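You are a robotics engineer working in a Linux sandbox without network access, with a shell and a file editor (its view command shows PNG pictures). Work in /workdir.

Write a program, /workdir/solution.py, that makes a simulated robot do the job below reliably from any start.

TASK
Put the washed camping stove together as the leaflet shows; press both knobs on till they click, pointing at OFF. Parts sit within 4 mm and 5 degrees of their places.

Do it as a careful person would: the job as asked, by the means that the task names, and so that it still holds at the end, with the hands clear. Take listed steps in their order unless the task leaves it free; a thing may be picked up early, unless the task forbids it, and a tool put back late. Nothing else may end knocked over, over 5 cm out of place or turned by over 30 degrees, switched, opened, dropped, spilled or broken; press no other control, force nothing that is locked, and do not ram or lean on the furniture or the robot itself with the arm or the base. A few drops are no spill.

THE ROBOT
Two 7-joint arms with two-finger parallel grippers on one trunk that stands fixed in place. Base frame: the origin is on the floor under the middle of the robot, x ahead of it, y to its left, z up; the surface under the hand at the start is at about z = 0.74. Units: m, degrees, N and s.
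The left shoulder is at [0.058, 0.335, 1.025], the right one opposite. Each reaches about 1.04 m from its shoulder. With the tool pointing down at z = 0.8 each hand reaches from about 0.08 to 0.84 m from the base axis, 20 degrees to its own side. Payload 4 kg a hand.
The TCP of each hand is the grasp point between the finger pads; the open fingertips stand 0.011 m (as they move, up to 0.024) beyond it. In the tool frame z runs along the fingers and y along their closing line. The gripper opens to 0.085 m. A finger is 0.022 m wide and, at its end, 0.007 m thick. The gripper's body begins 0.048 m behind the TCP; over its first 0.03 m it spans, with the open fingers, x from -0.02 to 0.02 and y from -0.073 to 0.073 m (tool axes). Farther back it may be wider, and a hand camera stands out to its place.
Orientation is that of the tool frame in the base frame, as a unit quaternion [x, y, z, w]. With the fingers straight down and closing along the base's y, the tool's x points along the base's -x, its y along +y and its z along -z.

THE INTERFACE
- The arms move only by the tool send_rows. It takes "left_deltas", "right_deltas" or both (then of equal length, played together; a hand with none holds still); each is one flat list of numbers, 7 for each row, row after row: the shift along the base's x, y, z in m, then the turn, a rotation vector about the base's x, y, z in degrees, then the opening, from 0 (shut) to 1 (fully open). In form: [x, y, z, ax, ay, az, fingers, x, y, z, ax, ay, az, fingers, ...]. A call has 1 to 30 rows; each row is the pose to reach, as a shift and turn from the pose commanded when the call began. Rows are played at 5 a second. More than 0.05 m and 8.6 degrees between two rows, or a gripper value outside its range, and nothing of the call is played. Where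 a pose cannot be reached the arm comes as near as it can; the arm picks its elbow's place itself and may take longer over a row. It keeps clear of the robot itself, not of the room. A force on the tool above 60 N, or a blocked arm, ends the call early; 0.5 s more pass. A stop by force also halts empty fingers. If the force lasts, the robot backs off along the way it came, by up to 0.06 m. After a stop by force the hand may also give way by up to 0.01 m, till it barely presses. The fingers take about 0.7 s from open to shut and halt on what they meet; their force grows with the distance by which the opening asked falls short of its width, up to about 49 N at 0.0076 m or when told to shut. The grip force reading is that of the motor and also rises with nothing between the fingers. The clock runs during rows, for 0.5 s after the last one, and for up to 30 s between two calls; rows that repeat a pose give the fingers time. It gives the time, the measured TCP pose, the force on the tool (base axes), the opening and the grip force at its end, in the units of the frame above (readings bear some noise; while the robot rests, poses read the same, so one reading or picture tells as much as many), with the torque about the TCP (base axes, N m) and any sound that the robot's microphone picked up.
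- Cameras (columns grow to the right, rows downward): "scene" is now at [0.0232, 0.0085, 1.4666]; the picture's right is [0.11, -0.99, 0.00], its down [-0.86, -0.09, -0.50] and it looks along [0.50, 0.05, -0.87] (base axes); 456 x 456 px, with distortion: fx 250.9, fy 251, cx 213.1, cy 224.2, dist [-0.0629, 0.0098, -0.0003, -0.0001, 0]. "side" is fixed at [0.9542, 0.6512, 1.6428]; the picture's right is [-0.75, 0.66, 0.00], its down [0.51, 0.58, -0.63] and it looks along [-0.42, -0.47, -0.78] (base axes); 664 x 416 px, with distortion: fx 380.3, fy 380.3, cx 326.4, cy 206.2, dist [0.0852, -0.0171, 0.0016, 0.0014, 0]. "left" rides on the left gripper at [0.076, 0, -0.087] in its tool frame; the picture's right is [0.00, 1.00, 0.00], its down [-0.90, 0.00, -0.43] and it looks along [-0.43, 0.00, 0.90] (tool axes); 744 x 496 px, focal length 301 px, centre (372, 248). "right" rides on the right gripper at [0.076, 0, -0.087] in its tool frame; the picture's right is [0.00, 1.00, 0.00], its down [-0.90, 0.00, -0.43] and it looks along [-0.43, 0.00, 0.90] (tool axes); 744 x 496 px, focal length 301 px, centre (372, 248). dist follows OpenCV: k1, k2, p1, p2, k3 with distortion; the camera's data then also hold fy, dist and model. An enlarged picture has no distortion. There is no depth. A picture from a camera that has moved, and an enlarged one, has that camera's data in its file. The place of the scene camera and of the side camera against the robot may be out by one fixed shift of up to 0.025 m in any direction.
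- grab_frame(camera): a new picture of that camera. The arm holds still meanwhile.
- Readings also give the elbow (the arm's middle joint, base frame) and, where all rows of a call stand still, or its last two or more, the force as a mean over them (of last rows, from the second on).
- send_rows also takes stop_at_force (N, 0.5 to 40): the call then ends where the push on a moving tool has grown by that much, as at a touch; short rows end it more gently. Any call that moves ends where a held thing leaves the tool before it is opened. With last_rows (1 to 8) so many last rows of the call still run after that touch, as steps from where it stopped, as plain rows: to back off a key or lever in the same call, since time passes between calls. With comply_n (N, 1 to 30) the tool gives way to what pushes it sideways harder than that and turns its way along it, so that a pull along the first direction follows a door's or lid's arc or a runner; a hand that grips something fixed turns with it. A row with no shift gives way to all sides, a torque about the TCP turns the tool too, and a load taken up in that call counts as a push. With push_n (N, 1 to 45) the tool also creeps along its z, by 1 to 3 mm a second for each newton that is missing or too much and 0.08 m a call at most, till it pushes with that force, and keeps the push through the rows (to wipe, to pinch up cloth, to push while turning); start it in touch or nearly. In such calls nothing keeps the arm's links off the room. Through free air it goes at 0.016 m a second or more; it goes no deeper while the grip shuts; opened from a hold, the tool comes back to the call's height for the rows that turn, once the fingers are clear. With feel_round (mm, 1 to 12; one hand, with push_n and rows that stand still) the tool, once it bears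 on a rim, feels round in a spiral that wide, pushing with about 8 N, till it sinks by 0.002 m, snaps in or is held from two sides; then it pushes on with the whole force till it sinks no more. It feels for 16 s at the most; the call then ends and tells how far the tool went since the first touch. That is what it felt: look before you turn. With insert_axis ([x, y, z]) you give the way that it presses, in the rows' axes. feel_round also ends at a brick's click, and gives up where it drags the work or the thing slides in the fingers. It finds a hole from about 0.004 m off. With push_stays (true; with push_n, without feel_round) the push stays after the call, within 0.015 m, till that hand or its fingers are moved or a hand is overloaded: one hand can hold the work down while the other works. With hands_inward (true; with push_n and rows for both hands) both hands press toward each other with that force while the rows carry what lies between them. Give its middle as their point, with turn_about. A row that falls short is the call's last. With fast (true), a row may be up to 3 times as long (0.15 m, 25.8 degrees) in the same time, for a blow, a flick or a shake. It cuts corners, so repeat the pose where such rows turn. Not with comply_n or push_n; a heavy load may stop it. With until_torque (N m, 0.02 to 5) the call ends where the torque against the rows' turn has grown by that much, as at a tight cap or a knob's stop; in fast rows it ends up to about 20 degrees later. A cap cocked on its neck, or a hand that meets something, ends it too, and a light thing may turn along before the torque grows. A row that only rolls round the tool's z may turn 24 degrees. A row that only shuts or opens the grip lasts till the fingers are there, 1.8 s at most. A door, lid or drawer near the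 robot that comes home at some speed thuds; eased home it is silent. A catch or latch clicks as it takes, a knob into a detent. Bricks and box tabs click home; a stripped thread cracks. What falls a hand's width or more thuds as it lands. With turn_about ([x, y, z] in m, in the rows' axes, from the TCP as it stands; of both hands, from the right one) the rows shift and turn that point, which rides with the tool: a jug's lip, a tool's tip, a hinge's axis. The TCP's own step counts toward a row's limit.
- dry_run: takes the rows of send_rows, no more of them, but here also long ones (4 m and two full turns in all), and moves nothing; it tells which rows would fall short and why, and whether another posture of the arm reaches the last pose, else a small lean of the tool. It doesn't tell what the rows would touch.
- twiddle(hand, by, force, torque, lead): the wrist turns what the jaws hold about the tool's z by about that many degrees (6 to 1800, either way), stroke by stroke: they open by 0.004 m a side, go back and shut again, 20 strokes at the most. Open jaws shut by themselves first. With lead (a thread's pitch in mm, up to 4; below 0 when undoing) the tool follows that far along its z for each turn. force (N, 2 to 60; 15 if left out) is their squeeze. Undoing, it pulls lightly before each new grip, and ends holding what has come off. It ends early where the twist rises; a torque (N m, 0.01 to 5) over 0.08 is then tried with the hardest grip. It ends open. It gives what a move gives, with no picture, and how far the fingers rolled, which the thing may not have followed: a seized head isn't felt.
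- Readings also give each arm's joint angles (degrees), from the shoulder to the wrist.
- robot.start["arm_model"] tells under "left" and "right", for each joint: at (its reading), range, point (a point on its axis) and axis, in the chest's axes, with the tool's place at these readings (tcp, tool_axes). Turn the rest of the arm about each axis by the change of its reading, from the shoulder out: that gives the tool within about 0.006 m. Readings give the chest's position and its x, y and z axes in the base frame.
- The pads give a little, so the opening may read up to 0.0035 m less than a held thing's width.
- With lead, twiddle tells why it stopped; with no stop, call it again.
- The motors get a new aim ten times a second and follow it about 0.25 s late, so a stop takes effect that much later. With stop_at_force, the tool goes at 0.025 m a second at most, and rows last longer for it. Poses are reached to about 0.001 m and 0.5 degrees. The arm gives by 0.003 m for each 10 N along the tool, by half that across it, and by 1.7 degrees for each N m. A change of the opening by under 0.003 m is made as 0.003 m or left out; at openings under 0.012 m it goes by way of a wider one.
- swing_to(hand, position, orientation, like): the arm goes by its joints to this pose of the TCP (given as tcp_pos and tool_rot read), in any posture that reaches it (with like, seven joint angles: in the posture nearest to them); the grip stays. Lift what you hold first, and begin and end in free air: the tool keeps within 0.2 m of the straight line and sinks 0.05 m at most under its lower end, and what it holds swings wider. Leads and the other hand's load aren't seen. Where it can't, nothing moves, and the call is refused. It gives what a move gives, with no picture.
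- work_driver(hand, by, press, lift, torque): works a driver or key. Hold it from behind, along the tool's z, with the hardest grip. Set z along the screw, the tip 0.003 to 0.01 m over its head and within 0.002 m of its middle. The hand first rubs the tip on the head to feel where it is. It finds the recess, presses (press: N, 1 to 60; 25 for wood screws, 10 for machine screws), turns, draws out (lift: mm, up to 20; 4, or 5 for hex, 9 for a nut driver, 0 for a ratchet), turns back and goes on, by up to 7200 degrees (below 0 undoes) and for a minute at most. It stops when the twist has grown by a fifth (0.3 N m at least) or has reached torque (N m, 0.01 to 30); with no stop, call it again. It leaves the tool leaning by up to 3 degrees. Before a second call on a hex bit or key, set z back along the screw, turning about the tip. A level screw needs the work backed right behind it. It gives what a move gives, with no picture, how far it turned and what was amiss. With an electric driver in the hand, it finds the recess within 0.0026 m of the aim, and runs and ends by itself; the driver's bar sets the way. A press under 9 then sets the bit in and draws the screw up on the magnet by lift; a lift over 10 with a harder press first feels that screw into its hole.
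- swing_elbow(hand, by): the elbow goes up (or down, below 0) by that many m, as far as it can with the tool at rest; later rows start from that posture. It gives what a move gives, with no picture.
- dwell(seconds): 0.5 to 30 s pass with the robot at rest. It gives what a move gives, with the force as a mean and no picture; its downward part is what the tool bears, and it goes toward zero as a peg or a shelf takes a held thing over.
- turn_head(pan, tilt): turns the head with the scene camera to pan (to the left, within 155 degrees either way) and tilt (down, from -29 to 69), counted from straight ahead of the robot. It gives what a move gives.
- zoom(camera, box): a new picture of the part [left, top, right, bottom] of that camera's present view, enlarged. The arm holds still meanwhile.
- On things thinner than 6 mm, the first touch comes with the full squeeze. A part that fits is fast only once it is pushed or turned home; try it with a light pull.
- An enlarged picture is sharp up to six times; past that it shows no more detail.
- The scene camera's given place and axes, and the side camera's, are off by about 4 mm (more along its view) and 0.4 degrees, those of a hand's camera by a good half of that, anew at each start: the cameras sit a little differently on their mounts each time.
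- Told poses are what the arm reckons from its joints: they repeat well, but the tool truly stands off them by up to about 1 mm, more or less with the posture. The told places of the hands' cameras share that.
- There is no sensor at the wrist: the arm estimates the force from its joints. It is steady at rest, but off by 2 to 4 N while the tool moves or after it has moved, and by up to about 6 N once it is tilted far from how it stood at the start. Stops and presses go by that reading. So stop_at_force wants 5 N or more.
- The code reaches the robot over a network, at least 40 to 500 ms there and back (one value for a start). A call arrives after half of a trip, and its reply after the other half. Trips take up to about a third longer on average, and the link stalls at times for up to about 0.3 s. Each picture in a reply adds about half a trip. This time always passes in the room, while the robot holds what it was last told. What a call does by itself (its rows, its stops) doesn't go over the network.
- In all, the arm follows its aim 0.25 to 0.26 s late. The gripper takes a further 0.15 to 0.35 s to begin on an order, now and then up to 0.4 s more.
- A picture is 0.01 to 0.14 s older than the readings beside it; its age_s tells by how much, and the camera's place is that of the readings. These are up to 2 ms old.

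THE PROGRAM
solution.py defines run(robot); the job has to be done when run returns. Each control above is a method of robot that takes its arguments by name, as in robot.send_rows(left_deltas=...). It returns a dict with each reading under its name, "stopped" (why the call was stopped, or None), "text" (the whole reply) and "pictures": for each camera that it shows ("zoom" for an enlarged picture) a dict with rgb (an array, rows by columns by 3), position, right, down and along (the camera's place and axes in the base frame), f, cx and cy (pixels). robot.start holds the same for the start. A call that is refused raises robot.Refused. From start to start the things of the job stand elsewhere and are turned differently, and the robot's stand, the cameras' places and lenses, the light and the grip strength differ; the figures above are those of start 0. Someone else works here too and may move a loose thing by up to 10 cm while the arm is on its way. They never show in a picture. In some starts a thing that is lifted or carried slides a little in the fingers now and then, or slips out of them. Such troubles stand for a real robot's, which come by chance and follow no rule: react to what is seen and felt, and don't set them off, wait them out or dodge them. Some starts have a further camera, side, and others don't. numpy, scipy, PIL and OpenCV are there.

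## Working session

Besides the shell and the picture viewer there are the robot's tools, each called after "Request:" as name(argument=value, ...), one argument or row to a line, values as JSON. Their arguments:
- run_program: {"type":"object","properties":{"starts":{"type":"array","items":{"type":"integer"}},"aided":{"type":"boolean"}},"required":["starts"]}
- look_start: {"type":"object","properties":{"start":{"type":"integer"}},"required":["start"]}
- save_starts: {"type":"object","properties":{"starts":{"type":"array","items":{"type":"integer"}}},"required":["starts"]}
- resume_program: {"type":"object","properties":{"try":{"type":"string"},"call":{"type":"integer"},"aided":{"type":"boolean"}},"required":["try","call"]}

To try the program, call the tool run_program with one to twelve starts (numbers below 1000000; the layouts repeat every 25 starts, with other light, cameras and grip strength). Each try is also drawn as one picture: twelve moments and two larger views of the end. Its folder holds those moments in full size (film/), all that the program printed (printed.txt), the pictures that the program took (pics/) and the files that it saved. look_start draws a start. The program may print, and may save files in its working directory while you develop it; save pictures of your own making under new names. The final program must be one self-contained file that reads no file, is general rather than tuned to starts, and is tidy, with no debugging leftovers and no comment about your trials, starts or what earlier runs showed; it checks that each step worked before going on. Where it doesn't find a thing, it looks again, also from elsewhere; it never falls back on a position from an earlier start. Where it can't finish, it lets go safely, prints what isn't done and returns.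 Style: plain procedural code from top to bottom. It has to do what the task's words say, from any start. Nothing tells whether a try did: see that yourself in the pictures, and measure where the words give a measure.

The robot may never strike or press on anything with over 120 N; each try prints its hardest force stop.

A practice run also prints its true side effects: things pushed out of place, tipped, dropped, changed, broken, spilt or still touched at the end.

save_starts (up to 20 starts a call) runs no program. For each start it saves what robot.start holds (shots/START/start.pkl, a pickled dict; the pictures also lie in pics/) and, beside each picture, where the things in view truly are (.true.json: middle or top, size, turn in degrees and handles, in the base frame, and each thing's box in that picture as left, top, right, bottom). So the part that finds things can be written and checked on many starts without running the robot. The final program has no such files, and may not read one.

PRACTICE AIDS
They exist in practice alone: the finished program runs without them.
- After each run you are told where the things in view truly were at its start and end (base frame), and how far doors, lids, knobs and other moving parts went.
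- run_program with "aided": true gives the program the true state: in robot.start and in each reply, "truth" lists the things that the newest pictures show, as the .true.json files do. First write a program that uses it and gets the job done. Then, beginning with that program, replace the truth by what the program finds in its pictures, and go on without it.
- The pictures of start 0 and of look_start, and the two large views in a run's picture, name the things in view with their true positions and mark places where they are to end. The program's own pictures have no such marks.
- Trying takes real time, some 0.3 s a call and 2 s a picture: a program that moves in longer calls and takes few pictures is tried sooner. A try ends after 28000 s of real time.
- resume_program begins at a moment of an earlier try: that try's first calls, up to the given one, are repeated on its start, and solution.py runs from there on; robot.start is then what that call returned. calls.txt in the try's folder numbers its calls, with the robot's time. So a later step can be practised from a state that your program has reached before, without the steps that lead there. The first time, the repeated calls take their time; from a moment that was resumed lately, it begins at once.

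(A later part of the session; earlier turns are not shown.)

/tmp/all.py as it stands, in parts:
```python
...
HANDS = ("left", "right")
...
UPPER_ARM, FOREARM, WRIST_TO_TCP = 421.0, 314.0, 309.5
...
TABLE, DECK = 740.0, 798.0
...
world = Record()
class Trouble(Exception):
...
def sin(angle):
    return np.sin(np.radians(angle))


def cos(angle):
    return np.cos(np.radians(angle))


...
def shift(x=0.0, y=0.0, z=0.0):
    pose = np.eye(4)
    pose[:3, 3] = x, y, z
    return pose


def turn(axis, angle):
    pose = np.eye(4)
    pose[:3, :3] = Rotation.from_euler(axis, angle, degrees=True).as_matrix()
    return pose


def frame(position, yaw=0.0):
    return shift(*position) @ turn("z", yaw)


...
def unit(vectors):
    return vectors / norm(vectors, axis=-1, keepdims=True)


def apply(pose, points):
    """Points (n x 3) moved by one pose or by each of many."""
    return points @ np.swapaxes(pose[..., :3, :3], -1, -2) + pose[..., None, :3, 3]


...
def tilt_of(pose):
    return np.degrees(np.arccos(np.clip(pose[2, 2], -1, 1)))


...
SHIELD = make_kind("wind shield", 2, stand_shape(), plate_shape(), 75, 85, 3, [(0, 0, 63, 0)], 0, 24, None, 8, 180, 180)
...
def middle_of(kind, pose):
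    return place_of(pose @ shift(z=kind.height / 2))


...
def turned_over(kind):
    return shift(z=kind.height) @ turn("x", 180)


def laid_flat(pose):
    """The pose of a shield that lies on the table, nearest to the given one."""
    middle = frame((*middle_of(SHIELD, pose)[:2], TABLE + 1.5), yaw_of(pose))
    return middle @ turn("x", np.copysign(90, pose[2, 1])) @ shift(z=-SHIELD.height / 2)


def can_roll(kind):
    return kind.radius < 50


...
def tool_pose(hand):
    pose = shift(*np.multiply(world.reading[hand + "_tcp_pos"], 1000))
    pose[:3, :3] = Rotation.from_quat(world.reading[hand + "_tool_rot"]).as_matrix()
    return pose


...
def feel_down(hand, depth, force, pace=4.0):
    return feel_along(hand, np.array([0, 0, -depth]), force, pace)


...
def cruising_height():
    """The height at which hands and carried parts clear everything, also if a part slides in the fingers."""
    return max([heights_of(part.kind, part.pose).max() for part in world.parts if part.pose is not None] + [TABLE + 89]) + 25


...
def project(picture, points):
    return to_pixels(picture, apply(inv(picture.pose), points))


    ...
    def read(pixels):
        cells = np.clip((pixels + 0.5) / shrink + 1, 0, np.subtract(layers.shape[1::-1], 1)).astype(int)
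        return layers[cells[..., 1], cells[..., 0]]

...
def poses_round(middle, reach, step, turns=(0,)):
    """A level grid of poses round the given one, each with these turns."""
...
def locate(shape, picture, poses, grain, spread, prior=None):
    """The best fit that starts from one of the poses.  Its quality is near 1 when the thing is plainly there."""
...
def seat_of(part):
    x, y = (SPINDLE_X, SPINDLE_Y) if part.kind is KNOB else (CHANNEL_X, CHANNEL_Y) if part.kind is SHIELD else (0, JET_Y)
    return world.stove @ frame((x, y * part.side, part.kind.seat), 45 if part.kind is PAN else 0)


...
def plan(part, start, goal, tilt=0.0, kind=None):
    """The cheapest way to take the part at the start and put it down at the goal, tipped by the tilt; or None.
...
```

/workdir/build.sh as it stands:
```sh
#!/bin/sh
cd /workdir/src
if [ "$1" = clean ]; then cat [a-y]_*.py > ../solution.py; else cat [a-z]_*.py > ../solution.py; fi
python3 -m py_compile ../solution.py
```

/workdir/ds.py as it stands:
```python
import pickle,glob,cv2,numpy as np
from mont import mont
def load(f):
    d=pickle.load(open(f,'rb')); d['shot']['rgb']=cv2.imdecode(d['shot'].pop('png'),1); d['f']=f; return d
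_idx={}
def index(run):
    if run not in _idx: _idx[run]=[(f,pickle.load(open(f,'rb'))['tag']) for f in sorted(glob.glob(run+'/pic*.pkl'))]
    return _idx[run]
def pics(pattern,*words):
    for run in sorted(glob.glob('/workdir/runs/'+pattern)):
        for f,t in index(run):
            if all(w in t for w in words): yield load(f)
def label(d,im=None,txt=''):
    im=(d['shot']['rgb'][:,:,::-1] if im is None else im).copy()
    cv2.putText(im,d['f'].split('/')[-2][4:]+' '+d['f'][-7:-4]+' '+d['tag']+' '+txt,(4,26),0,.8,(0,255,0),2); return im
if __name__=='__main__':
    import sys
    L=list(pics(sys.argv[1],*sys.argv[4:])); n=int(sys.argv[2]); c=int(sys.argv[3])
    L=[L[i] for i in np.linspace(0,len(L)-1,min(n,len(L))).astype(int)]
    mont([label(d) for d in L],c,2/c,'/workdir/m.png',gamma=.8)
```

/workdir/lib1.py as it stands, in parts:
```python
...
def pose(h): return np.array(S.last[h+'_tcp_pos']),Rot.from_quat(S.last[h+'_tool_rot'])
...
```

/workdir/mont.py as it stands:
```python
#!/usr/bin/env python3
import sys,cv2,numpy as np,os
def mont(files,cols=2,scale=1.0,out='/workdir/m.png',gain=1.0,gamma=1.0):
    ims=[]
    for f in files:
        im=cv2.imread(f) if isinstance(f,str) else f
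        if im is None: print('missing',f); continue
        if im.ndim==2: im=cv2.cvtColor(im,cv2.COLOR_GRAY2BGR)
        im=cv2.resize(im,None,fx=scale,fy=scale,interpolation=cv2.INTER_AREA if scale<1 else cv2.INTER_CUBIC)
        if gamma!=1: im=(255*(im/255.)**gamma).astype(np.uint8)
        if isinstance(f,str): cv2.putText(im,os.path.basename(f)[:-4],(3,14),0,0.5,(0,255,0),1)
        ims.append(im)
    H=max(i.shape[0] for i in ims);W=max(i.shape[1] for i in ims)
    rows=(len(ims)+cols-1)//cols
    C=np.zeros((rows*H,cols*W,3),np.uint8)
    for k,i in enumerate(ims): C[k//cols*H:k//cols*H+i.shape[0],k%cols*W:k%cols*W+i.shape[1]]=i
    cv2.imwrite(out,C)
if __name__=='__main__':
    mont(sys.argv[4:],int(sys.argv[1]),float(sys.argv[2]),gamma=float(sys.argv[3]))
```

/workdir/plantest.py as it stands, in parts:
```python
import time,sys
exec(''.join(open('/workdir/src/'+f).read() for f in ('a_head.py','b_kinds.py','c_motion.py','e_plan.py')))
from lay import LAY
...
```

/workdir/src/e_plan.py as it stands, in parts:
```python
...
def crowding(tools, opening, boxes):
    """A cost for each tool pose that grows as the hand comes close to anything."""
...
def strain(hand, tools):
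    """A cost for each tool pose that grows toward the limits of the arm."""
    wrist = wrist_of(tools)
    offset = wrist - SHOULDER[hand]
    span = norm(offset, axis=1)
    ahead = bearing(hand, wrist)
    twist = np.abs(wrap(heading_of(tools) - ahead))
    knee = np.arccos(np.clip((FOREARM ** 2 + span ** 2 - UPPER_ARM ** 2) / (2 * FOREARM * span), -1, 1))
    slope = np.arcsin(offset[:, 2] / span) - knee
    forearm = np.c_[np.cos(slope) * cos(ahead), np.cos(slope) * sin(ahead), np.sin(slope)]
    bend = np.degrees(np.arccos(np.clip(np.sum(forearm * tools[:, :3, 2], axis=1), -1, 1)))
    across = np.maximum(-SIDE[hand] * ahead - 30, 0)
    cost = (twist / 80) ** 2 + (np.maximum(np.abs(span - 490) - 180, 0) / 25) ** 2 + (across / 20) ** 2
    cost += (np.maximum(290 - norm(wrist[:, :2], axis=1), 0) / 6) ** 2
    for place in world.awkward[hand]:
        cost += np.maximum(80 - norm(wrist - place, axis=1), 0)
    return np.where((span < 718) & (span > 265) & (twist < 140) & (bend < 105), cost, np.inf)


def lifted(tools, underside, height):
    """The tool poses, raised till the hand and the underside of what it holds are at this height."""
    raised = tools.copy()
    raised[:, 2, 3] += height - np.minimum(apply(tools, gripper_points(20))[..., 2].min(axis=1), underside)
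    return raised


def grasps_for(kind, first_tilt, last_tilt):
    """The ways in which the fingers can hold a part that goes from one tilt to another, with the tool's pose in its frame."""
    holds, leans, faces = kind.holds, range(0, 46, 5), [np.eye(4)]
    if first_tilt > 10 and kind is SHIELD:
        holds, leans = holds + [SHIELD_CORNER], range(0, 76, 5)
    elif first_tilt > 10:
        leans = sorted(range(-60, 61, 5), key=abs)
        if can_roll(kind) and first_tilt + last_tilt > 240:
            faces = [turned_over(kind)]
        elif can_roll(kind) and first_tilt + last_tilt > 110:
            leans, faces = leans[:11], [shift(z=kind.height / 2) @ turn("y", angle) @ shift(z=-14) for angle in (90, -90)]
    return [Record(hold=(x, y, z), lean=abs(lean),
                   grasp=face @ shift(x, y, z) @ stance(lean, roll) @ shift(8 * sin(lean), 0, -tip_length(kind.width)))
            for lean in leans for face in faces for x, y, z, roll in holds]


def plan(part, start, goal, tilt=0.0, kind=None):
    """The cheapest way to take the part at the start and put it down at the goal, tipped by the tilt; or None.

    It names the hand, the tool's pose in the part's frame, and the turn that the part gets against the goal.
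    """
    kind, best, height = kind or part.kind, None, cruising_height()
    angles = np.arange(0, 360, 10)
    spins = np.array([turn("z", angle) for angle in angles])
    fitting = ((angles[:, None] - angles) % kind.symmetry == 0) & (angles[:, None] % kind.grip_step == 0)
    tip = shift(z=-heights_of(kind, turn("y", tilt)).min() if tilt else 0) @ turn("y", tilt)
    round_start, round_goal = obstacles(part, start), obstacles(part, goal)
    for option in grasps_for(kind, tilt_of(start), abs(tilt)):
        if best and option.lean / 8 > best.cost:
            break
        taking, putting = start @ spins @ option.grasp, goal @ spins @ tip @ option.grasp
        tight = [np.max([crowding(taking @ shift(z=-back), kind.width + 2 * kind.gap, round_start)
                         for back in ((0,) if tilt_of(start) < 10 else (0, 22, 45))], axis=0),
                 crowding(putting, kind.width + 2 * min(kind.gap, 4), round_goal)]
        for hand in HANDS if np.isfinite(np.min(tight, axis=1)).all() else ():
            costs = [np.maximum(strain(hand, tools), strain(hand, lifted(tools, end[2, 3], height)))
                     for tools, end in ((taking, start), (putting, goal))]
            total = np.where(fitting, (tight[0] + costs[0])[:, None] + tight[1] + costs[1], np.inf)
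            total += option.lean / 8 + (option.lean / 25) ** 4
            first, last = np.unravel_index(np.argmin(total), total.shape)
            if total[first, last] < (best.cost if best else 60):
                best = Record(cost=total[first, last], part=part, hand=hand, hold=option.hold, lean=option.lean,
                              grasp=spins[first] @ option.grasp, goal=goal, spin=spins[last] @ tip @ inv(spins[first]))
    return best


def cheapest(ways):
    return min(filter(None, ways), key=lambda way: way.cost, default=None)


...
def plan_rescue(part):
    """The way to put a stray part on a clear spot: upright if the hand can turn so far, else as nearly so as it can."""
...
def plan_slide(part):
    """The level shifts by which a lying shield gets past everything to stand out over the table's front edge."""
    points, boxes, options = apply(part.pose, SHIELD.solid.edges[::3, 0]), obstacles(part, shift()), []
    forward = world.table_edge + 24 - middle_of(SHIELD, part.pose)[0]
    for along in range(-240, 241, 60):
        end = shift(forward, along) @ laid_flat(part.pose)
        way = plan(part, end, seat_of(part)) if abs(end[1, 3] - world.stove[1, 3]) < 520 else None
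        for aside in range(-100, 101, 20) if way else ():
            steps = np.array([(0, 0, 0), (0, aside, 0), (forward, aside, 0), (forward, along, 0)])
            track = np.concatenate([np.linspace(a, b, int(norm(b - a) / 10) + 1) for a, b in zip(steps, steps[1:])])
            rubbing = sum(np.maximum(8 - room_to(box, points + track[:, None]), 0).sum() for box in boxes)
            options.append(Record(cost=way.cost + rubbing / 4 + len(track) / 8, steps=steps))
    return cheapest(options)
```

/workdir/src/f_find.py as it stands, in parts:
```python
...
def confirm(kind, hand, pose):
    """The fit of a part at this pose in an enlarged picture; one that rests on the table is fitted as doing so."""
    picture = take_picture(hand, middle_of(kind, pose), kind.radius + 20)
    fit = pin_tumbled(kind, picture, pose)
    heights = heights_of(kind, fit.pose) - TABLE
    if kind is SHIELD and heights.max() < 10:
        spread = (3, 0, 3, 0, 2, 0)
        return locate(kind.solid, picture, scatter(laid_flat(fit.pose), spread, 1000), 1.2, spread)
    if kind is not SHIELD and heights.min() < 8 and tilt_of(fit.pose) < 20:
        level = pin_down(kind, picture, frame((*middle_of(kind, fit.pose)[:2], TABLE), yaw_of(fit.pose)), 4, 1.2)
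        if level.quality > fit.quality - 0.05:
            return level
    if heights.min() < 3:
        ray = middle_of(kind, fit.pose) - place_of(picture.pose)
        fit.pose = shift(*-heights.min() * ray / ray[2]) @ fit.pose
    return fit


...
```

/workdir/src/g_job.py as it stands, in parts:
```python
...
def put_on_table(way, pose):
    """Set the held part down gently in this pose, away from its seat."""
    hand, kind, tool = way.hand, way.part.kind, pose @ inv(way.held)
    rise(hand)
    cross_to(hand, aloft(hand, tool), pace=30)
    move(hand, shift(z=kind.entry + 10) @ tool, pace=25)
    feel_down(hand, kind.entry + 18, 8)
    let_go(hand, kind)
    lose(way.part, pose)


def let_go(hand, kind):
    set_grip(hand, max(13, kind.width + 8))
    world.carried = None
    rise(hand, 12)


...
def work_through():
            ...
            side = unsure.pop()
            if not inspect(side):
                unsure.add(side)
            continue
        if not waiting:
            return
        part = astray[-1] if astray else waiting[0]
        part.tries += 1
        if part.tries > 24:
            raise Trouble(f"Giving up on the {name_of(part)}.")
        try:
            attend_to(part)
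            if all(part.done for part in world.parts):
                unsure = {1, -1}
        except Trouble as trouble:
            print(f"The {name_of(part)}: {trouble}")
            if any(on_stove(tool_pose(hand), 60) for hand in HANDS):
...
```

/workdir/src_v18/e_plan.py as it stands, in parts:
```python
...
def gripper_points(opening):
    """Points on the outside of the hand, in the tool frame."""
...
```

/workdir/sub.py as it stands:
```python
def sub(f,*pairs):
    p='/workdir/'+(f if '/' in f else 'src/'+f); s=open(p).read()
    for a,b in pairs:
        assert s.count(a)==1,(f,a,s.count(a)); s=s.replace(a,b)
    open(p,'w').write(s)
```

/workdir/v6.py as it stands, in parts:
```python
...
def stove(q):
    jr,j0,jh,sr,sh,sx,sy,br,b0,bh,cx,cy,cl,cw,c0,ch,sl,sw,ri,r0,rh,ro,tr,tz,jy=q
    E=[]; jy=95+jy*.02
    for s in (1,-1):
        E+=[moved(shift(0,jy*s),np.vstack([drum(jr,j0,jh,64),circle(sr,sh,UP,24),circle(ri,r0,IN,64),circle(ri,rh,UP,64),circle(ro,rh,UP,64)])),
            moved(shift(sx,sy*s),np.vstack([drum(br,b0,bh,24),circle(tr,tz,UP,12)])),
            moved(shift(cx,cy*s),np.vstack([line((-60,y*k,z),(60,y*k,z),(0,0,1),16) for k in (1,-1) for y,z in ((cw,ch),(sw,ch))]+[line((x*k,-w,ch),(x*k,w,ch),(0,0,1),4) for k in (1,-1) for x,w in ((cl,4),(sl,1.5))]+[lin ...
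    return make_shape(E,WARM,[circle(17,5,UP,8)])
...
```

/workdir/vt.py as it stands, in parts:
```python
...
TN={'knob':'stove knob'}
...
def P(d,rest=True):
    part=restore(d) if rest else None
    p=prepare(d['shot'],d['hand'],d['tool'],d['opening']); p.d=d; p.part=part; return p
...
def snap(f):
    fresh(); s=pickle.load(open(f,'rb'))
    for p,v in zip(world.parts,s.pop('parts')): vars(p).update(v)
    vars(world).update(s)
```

View /workdir/start0/pics/000_side.png

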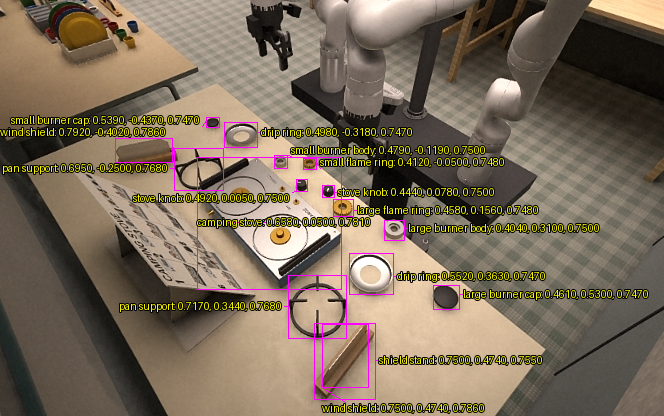

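```bash
cd /workdir; cat > solution.py <<'E'
def run(robot):
    for k in ("left_elbow","left_tcp_pos","left_tool_rot","left_joint angles"): print(k, robot.start[k])
E
cat > /tmp/t.py <<'E'
import sys; sys.path.insert(0,'/workdir')
from vt import *
snap('/workdir/runs/032_start37/snap0407.pkl')
part=world.parts[-1]; print(part.pose, world.stove[:3,3], world.table_edge)
snap('/workdir/runs/032_start37/snap0398.pkl')
part=world.parts[-1]; print(part.pose)
E
python3 /tmp/t.py; ls runs/032_start37/snap04*
```

```text
[[  -1.     0.    -0.1  691.3]
 [  -0.1   -0.     1.  -317.5]
 [   0.     1.     0.   741.5]
 [   0.     0.     0.     1. ]] [675.3  50.1 798. ] 391.27302311076517
None
runs/032_start37/snap0407.pkl
runs/032_start37/snap0417.pkl
runs/032_start37/snap0427.pkl
runs/032_start37/snap0437.pkl
runs/032_start37/snap0447.pkl
runs/032_start37/snap0457.pkl
runs/032_start37/snap0467.pkl
runs/032_start37/snap0477.pkl
runs/032_start37/snap0487.pkl
runs/032_start37/snap0497.pkl
```

Request:
resume_program(
  try="032_start35",
  call=317,
)

```text
start 35: the program ran to its end; ended at 610 s after 0 calls; force stops 0; side effects: stv lid1 is still touched; pressed on awning west with the arm or base; picture: runs/033_start35/film.png
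truly, at the start (base frame, m): drip ring middle [0.589, 0.245, 0.747], turned -97.0 degrees; large burner body middle [0.523, 0.367, 0.75], turned -73.0 degrees; large flame ring middle [0.505, 0.07, 0.748], turned -126.0 degrees; large burner cap middle [0.573, 0.488, 0.747], turned -59.0 degrees; pan support middle [0.795, 0.27, 0.768], turned 175.0 degrees; wind shield middle [0.705, 0.375, 0.786], turned -90.0 degrees; drip ring middle [0.504, -0.371, 0.747], turned -92.0 degrees; small burner body middle [0.625, -0.541, 0.75], turned 16.0 degrees; small flame ring middle [0.547, -0.18, 0.748], turned -29.0 degrees; small burner cap middle [0.549, -0.6, 0.747], turned -6.0 degrees; pan support middle [0.923, -0.357, 0.768], turned 167.0 degrees; wind shield middle [0.677, -0.429, 0.786], turned -111.0 degrees; stove knob middle [0.531, -0.034, 0.75], turned 106.0 degrees; stove knob middle [0.503, -0.104, 0.75], turned 43.0 degrees; camping stove middle [0.707, -0.05, 0.781], turned -90.0 degrees; shield stand middle [0.677, -0.429, 0.755], turned -111.0 degrees
truly, at the end (base frame, m): drip ring middle [0.723, 0.045, 0.805], turned -148.0 degrees; large burner body middle [0.723, 0.045, 0.813], turned -94.0 degrees; large flame ring middle [0.724, 0.045, 0.825], turned -139.0 degrees; large burner cap middle [0.524, 0.267, 0.863], turned 46.0 degrees; pan support middle [0.795, 0.27, 0.768], turned 175.0 degrees; wind shield middle [0.705, 0.375, 0.786], turned -90.0 degrees; drip ring middle [0.724, -0.144, 0.805], turned -62.0 degrees; small burner body middle [0.724, -0.145, 0.813], turned 7.0 degrees; small flame ring middle [0.724, -0.144, 0.825], turned -25.0 degrees; small burner cap middle [0.549, -0.6, 0.747], turned -6.0 degrees; pan support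 middle [0.923, -0.357, 0.768], turned 167.0 degrees; wind shield middle [0.678, -0.429, 0.786], turned -111.0 degrees; stove knob middle [0.531, -0.034, 0.75], turned 106.0 degrees; stove knob middle [0.503, -0.104, 0.75], turned 43.0 degrees; shield stand middle [0.705, 0.375, 0.755], turned -90.0 degrees; camping stove middle [0.707, -0.05, 0.781], turned -90.0 degrees
left_elbow [0.1441, 0.7389, 1.075]
left_tcp_pos [0.5126, 0.2806, 0.8672]
left_tool_rot [0.742, -0.352, 0.52, 0.233]
left_joint angles [-77.2, 84.0, -69.1, 129.5, -0.7, -3.0, 99.6]
```

```bash
cd /workdir; cat > /tmp/t.py <<'E'
import sys; sys.path.insert(0,'/workdir')
from vt import *
snap('/workdir/runs/032_start37/snap0407.pkl')
part=world.parts[-1]
forward = world.table_edge + 24 - middle_of(SHIELD, part.pose)[0]
print(world.awkward, [p.home[:3,3] for p in world.parts[-2:]])
for spin in (0,-20,20,45,-45,90):
  out=[]
  for along in range(-360, 361, 60):
    m=shift(*middle_of(SHIELD,part.pose))
    end = shift(forward, along) @ m@turn('z',spin)@inv(m)@laid_flat(part.pose)
    w=plan(part,end,seat_of(part))
    out.append('%d:%s'%(end[1,3],w and '%s%d/%.0f'%(w.hand[0],w.lean,w.cost)))
  print(spin,*out)
E
python3 /tmp/t.py
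```

```text
{'left': [], 'right': []} [array([700.7, 474.9, 743.9]), array([ 711.8, -402.2,  744.1])]
0 -677:None -617:l25/14 -557:l25/14 -497:None -437:None -377:None -317:None -257:None -197:None -137:None -77:None -17:None 42:None
-20 -676:None -616:l50/33 -556:l50/39 -496:None -436:None -376:None -316:None -256:None -196:None -136:None -76:None -16:None 43:None
20 -673:None -613:None -553:l15/15 -493:l25/24 -433:None -373:None -313:None -253:None -193:None -133:None -73:None -13:None 46:None
45 -661:None -601:None -541:None -481:None -421:None -361:None -301:None -241:None -181:None -121:None -61:None -1:None 58:None
-45 -668:None -608:None -548:None -488:None -428:None -368:None -308:None -248:None -188:None -128:None -68:None -8:None 51:None
90 -630:None -570:None -510:None -450:None -390:None -330:None -270:None -210:None -150:None -90:None -30:None 29:None 89:None
```

```bash
cd /workdir; python3 - <<'E'
from sub import sub
sub('e_plan.py',
("""    knee = np.arccos(np.clip((FOREARM ** 2 + span ** 2 - UPPER_ARM ** 2) / (2 * FOREARM * span), -1, 1))
""","""    knee = np.arccos(np.clip((FOREARM ** 2 + span ** 2 - UPPER_ARM ** 2) / (2 * FOREARM * span), -1, 1))
    # The elbow stands out opposite to where the tool points; beyond the table's ends it could meet a wall.
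    line_of_arm = unit(offset)
    outward = unit(np.cross(line_of_arm, np.cross(line_of_arm, tools[:, :3, 2])))
    elbow = wrist + FOREARM * (np.sin(knee)[:, None] * outward - np.cos(knee)[:, None] * line_of_arm)
"""),
("""    cost += (np.maximum(290 - norm(wrist[:, :2], axis=1), 0) / 6) ** 2
""","""    cost += (np.maximum(290 - norm(wrist[:, :2], axis=1), 0) / 6) ** 2
    cost += (np.maximum(np.abs(elbow[:, 1] - world.stove[1, 3]) - 680, 0) / 10) ** 2
"""),
("""    for along in range(-240, 241, 60):
        end = shift(forward, along) @ laid_flat(part.pose)
        way = plan(part, end, seat_of(part)) if abs(end[1, 3] - world.stove[1, 3]) < 520 else None
""","""    for along in range(-360, 361, 60):
        end = shift(forward, along) @ laid_flat(part.pose)
        way = plan(part, end, seat_of(part)) if abs(middle_of(SHIELD, end)[1] - world.stove[1, 3]) < 620 else None
"""))
sub('f_find.py',
("""    if heights.min() < 3:
        ray""","""    if can_roll(kind) and heights.min() < 8 and tilt_of(fit.pose) > 160:
        lying = frame((*middle_of(kind, fit.pose)[:2], TABLE)) @ turned_over(kind)
        level = locate(kind.solid, picture, poses_round(lying, 4, 1.2), 1.2, (4, 4, 0.4, 0, 0, 0))
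        if level.quality > fit.quality - 0.08:
            return level
    if heights.min() < 3:
        ray"""))
sub('g_job.py',
("""    feel_down(hand, kind.entry + 18, 8)
    let_go(hand, kind)
""","""    # The force reading of a leaning tool may stop it in free air.
    for _ in range(3):
        if tool_pose(hand)[2, 3] > tool[2, 3] + 3:
            feel_down(hand, tool_pose(hand)[2, 3] - tool[2, 3] + 8, 8)
    let_go(hand, kind)
"""),
("part.tries > 24","part.tries > 32"))
E
cat > /tmp/t.py <<'E'
import sys; sys.path.insert(0,'/workdir')
from vt import *
snap('/workdir/runs/032_start35/snap0307.pkl')
tool=shift(512.6,280.6,867.2); tool[:3,:3]=Rotation.from_quat([0.742, -0.352, 0.52, 0.233]).as_matrix()
print(strain('left',tool[None]))
part=world.parts[6]; w=plan_rescue(part); print(w.hand,w.lean,w.cost,tilt_of(w.goal@w.spin))
snap('/workdir/runs/032_start37/snap0407.pkl'); t=time.time()
print(plan_slide(world.parts[-1]),time.time()-t)
for run,ns in (('032_start35',(41,46,51,56,85)),('032_start37',(43,58)),('032_start26',(59,98,103,108,113))):
  for n in ns:
    d=ds.load(run,n) if hasattr(ds,'load') else None
    print(run,n,d and d['tag'])
E
python3 /tmp/t.py; cat ds.py; cat b3.py | head -40
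```

```text
[115.9]
left 35 29.297715851708936 75.0
namespace(cost=np.float64(20.662312909309613), steps=array([[   0. ,    0. ,    0. ],
       [   0. ,  -40. ,    0. ],
       [-271.5,  -40. ,    0. ],
       [-271.5, -240. ,    0. ]])) 11.397380590438843
import pickle,glob,cv2,numpy as np
from mont import mont
def load(f):
    d=pickle.load(open(f,'rb')); d['shot']['rgb']=cv2.imdecode(d['shot'].pop('png'),1); d['f']=f; return d
_idx={}
def index(run):
    if run not in _idx: _idx[run]=[(f,pickle.load(open(f,'rb'))['tag']) for f in sorted(glob.glob(run+'/pic*.pkl'))]
    return _idx[run]
def pics(pattern,*words):
    for run in sorted(glob.glob('/workdir/runs/'+pattern)):
        for f,t in index(run):
            if all(w in t for w in words): yield load(f)
def label(d,im=None,txt=''):
    im=(d['shot']['rgb'][:,:,::-1] if im is None else im).copy()
    cv2.putText(im,d['f'].split('/')[-2][4:]+' '+d['f'][-7:-4]+' '+d['tag']+' '+txt,(4,26),0,.8,(0,255,0),2); return im
if __name__=='__main__':
    import sys
    L=list(pics(sys.argv[1],*sys.argv[4:])); n=int(sys.argv[2]); c=int(sys.argv[3])
    L=[L[i] for i in np.linspace(0,len(L)-1,min(n,len(L))).astype(int)]
    mont([label(d) for d in L],c,2/c,'/workdir/m.png',gamma=.8)
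import os; os.environ['OMP_NUM_THREADS']=os.environ['OPENBLAS_NUM_THREADS']='1'
import bench,vt
from bench import *
from multiprocessing import Pool
cv2.setNumThreads(1)
E=[e for e in pickle.load(open('cache/eps.pkl','rb')) if e['more'] and (e['tilt']>3 or 'knob' in e['kind'] or 'cap' in e['kind'])]
def one(e):
    part,ps=load(e); k=part.kind; view,close=[P(ds.load(f),False) for f in e['more']]
    if norm(project(close,e['c'][None])[0]-close.size/2)>70: return
    g=find_tumbled(k,ps,landings(k,e['spot'],55))
    if g is None or norm(middle_of(k,g)-e['c'])>25: return ('lost',)
    out=[]; m=middle_of(k,g)
    for pics in (None,ps+[view],ps+[close],[close]):
        t=time.process_time()
        h=g if pics is None else find_tumbled(k,pics,np.concatenate([g[None],landings(k,m,3,40000)]))
        if h is None: h=g
        f=pin_tumbled(k,close,h)
        out.append((abs(tilt_of(f.pose)-e['tilt'])<15 and norm(middle_of(k,f.pose)-e['c'])<7,round(f.quality,2),round(tilt_of(h)),round(tilt_of(f.pose)),round(time.process_time()-t,1)))
    return out
if __name__=='__main__':
    with Pool(2) as p: R=p.map(one,E)
    for e,r in zip(E,R):
        if r and (r==('lost',) or not all(x[0] for x in r)): print(e['run'],e['n'],e['kind'],'tilt',e['tilt'],str(r).replace('np.','').replace('float64','').replace('_',''))
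    R=[r for r in R if r and r!=('lost',)]; print(len(R),np.sum([[x[0] for x in r] for r in R],0),np.mean([[x[4] for x in r] for r in R],0))Traceback (most recent call last):
  File "/tmp/t.py", line 11, in <module>
    d=ds.load(run,n) if hasattr(ds,'load') else None
      ~~~~~~~^^^^^^^
TypeError: load() takes 1 positional argument but 2 were given
```

```bash
cd /workdir; python3 - <<'E'
import re
p='/workdir/src/e_plan.py'; s=open(p).read()
a=s.index("    for option in grasps_for(kind, tilt_of(start), abs(tilt)):"); b=s.index("def cheapest(ways):")
s=s[:a]+'''    for option in grasps_for(kind, tilt_of(start), abs(tilt)):
        taking, putting = start @ spins @ option.grasp, goal @ spins @ tip @ option.grasp
        costs = np.where(fitting, option.lean / 8 + (option.lean / 25) ** 4, np.inf)
        costs = np.array([costs + effort(hand, taking, start, height)[:, None] + effort(hand, putting, goal, height)
                          for hand in HANDS])
        if costs.min() < limit:
            costs += np.max([crowding(taking @ shift(z=-back), kind.width + 2 * kind.gap, round_start)
                             for back in ((0,) if tilt_of(start) < 10 else (0, 22, 45))], axis=0)[:, None]
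            costs += crowding(putting, kind.width + 2 * min(kind.gap, 4), round_goal)
        if costs.min() < limit:
            limit, (arm, first, last) = costs.min(), np.unravel_index(costs.argmin(), costs.shape)
            best = Record(cost=limit, part=part, hand=HANDS[arm], hold=option.hold, lean=option.lean,
                          grasp=spins[first] @ option.grasp, goal=goal, spin=spins[last] @ tip @ inv(spins[first]))
    return best


'''+s[b:]
s=s.replace("kind, best, height = kind or part.kind, None, cruising_height()","kind, best, limit, height = kind or part.kind, None, 60, cruising_height()")
a=s.index("def lifted("); b=s.index("def grasps_for")
s=s[:a]+'''def effort(hand, tools, pose, height):
    """The greater strain of holding a part at this pose and of lifting it to this height, for each tool pose."""
    raised = tools.copy()
    raised[:, 2, 3] += height - np.minimum(apply(tools, gripper_points(20))[..., 2].min(axis=1), pose[2, 3])
    return np.maximum(strain(hand, tools), strain(hand, raised))


'''+s[b:]
open(p,'w').write(s)
E
cat > /tmp/t.py <<'E'
import sys; sys.path.insert(0,'/workdir')
from vt import *
snap('/workdir/runs/032_start35/snap0307.pkl'); t=time.time()
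part=world.parts[6]; w=plan_rescue(part); print(w.hand,w.lean,w.cost,tilt_of(w.goal@w.spin),time.time()-t)
snap('/workdir/runs/032_start37/snap0407.pkl'); t=time.time()
print(plan_slide(world.parts[-1]),time.time()-t)
snap('/workdir/runs/032_start39/snap0021.pkl'); t=time.time()
for p in world.parts:
    w=plan(p,p.pose,seat_of(p)); print(w and (w.hand,w.lean,round(w.cost,1)),end=' '); p.pose=seat_of(p); p.done=True
print(time.time()-t)
import vt
for run,ns in (('032_start35',(41,46,51,56,85)),('032_start37',(43,58)),('032_start26',(59,98,103,108,113))):
  for n in ns:
    d=ds.load('/workdir/runs/%s/pic%03d.pkl'%(run,n)); p=P(d); k=p.part.kind
    T=[t for t in d['truth'] if t['name']==TN.get(k.name,k.name)]
    if not T: print(run,n,'no truth'); continue
    t=min(T,key=lambda t:norm(project(p,np.array(t['centre'])[None]*1e3)[0]-p.size/2))
    vt.take_picture=lambda *a:p
    g=shift(*np.array(t['centre'])*1e3+[1,1,-2])@turn('x',t['tilt']-3)@shift(z=-k.height/2)
    f=vt.confirm(k,p.hand,g)
    print(run,n,k.name,t['tilt'],'q%.2f'%f.quality,middle_of(k,f.pose)-np.array(t['centre'])*1e3,round(tilt_of(f.pose),1))
E
python3 /tmp/t.py; grep "^==" runs/032_start39/log.txt | cut -c1-80 | head -20
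```

```text
left 35 29.297715851708936 75.0 0.604304313659668
namespace(cost=np.float64(20.662312909309613), steps=array([[   0. ,    0. ,    0. ],
       [   0. ,  -40. ,    0. ],
       [-271.5,  -40. ,    0. ],
       [-271.5, -240. ,    0. ]])) 2.0964317321777344
('left', 0, np.float64(0.6)) ('right', 0, np.float64(0.0)) ('left', 15, np.float64(2.1)) ('right', 5, np.float64(0.6)) ('right', 15, np.float64(2.0)) ('right', 5, np.float64(0.6)) ('left', 15, np.float64(2.2)) ('right', 5, np.float64(0.6)) ('left', 10, np.float64(1.7)) ('right', 0, np.float64(0.4)) ('right', 0, np.float64(1.2)) ('right', 0, np.float64(1.5)) ('left', 20, np.float64(3.4)) ('right', 5, np.float64(1.1)) 0.6230943202972412
032_start35 41 no truth
032_start35 46 large flame ring 180 q0.85 [-0.3  0.2 -0.1] 180.0
032_start35 51 large flame ring 180 q0.85 [-0.5 -0.  -0.1] 180.0
032_start35 56 large flame ring 180 q0.86 [-0.1  0.9 -0.2] 180.0
032_start35 85 large burner cap 180 q0.90 [-0.1  1.2  0.5] 180.0
032_start37 43 large burner cap 180 q0.96 [-1.2  2.   0.5] 174.5
032_start37 58 small burner cap 180 q0.91 [ 0.6 -1.8  0.5] 180.0
032_start26 59 knob 0 q0.92 [-0.4  0.2  0.6] 0.0
032_start26 98 knob 180 q0.75 [-0.4  0.3 -0.3] 180.0
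032_start26 103 knob 180 q0.76 [-0.9  0.6 -0.3] 180.0
032_start26 108 knob 180 q0.75 [-0.8  0.4 -0.3] 180.0
032_start26 113 knob 180 q0.75 [-0.1  0.7 -0.3] 180.0
== drip ring (left) t=22 ('left', 'lean 0', 'cost 0.6') 
== drip ring (right) t=58 ('right', 'lean 0', 'cost 0.0') 
== large burner body (left) t=92 ('left', 'lean 15', 'cost 2.1') 
== small burner body (right) t=123 ('right', 'lean 5', 'cost 0.6') 
== large flame ring (left) t=153 ('right', 'lean 15', 'cost 2.0') 
== small flame ring (right) t=178 ('right', 'lean 5', 'cost 0.6') 
== large burner cap (left) t=205 ('left', 'lean 15', 'cost 2.2') 
== small burner cap (right) t=233 ('right', 'lean 5', 'cost 0.6') 
== pan support (left) t=265 ('left', 'lean 10', 'cost 1.7') 
== pan support (right) t=299 ('right', 'lean 0', 'cost 0.4') 
== pan support (right) t=335 ('right', 'lean 0', 'cost 0.4') 
== knob (left) t=362 ('right', 'lean 0', 'cost 1.3') 
== knob (right) t=424 ('right', 'lean 0', 'cost 1.5') 
== knob (right) t=468 ('right', 'lean 25', 'cost 24.9') TILT 168 goal 75
== knob (right) t=591 ('right', 'lean 0', 'cost 1.3') 
== knob (right) t=618 ('right', 'lean 0', 'cost 21.7') TILT 90 goal 75
== knob (right) t=664 ('right', 'lean 5', 'cost 14.2') TILT 98 goal 40
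== knob (right) t=724 ('right', 'lean 35', 'cost 28.3') TILT 176 goal 75
== knob (right) t=772 ('right', 'lean 0', 'cost 1.3') 
== wind shield (left) t=825 ('left', 'lean 20', 'cost 3.4') 
```

```bash
cd /workdir; ./build.sh; cp -r src src_v34
```

```text
(no output)
```

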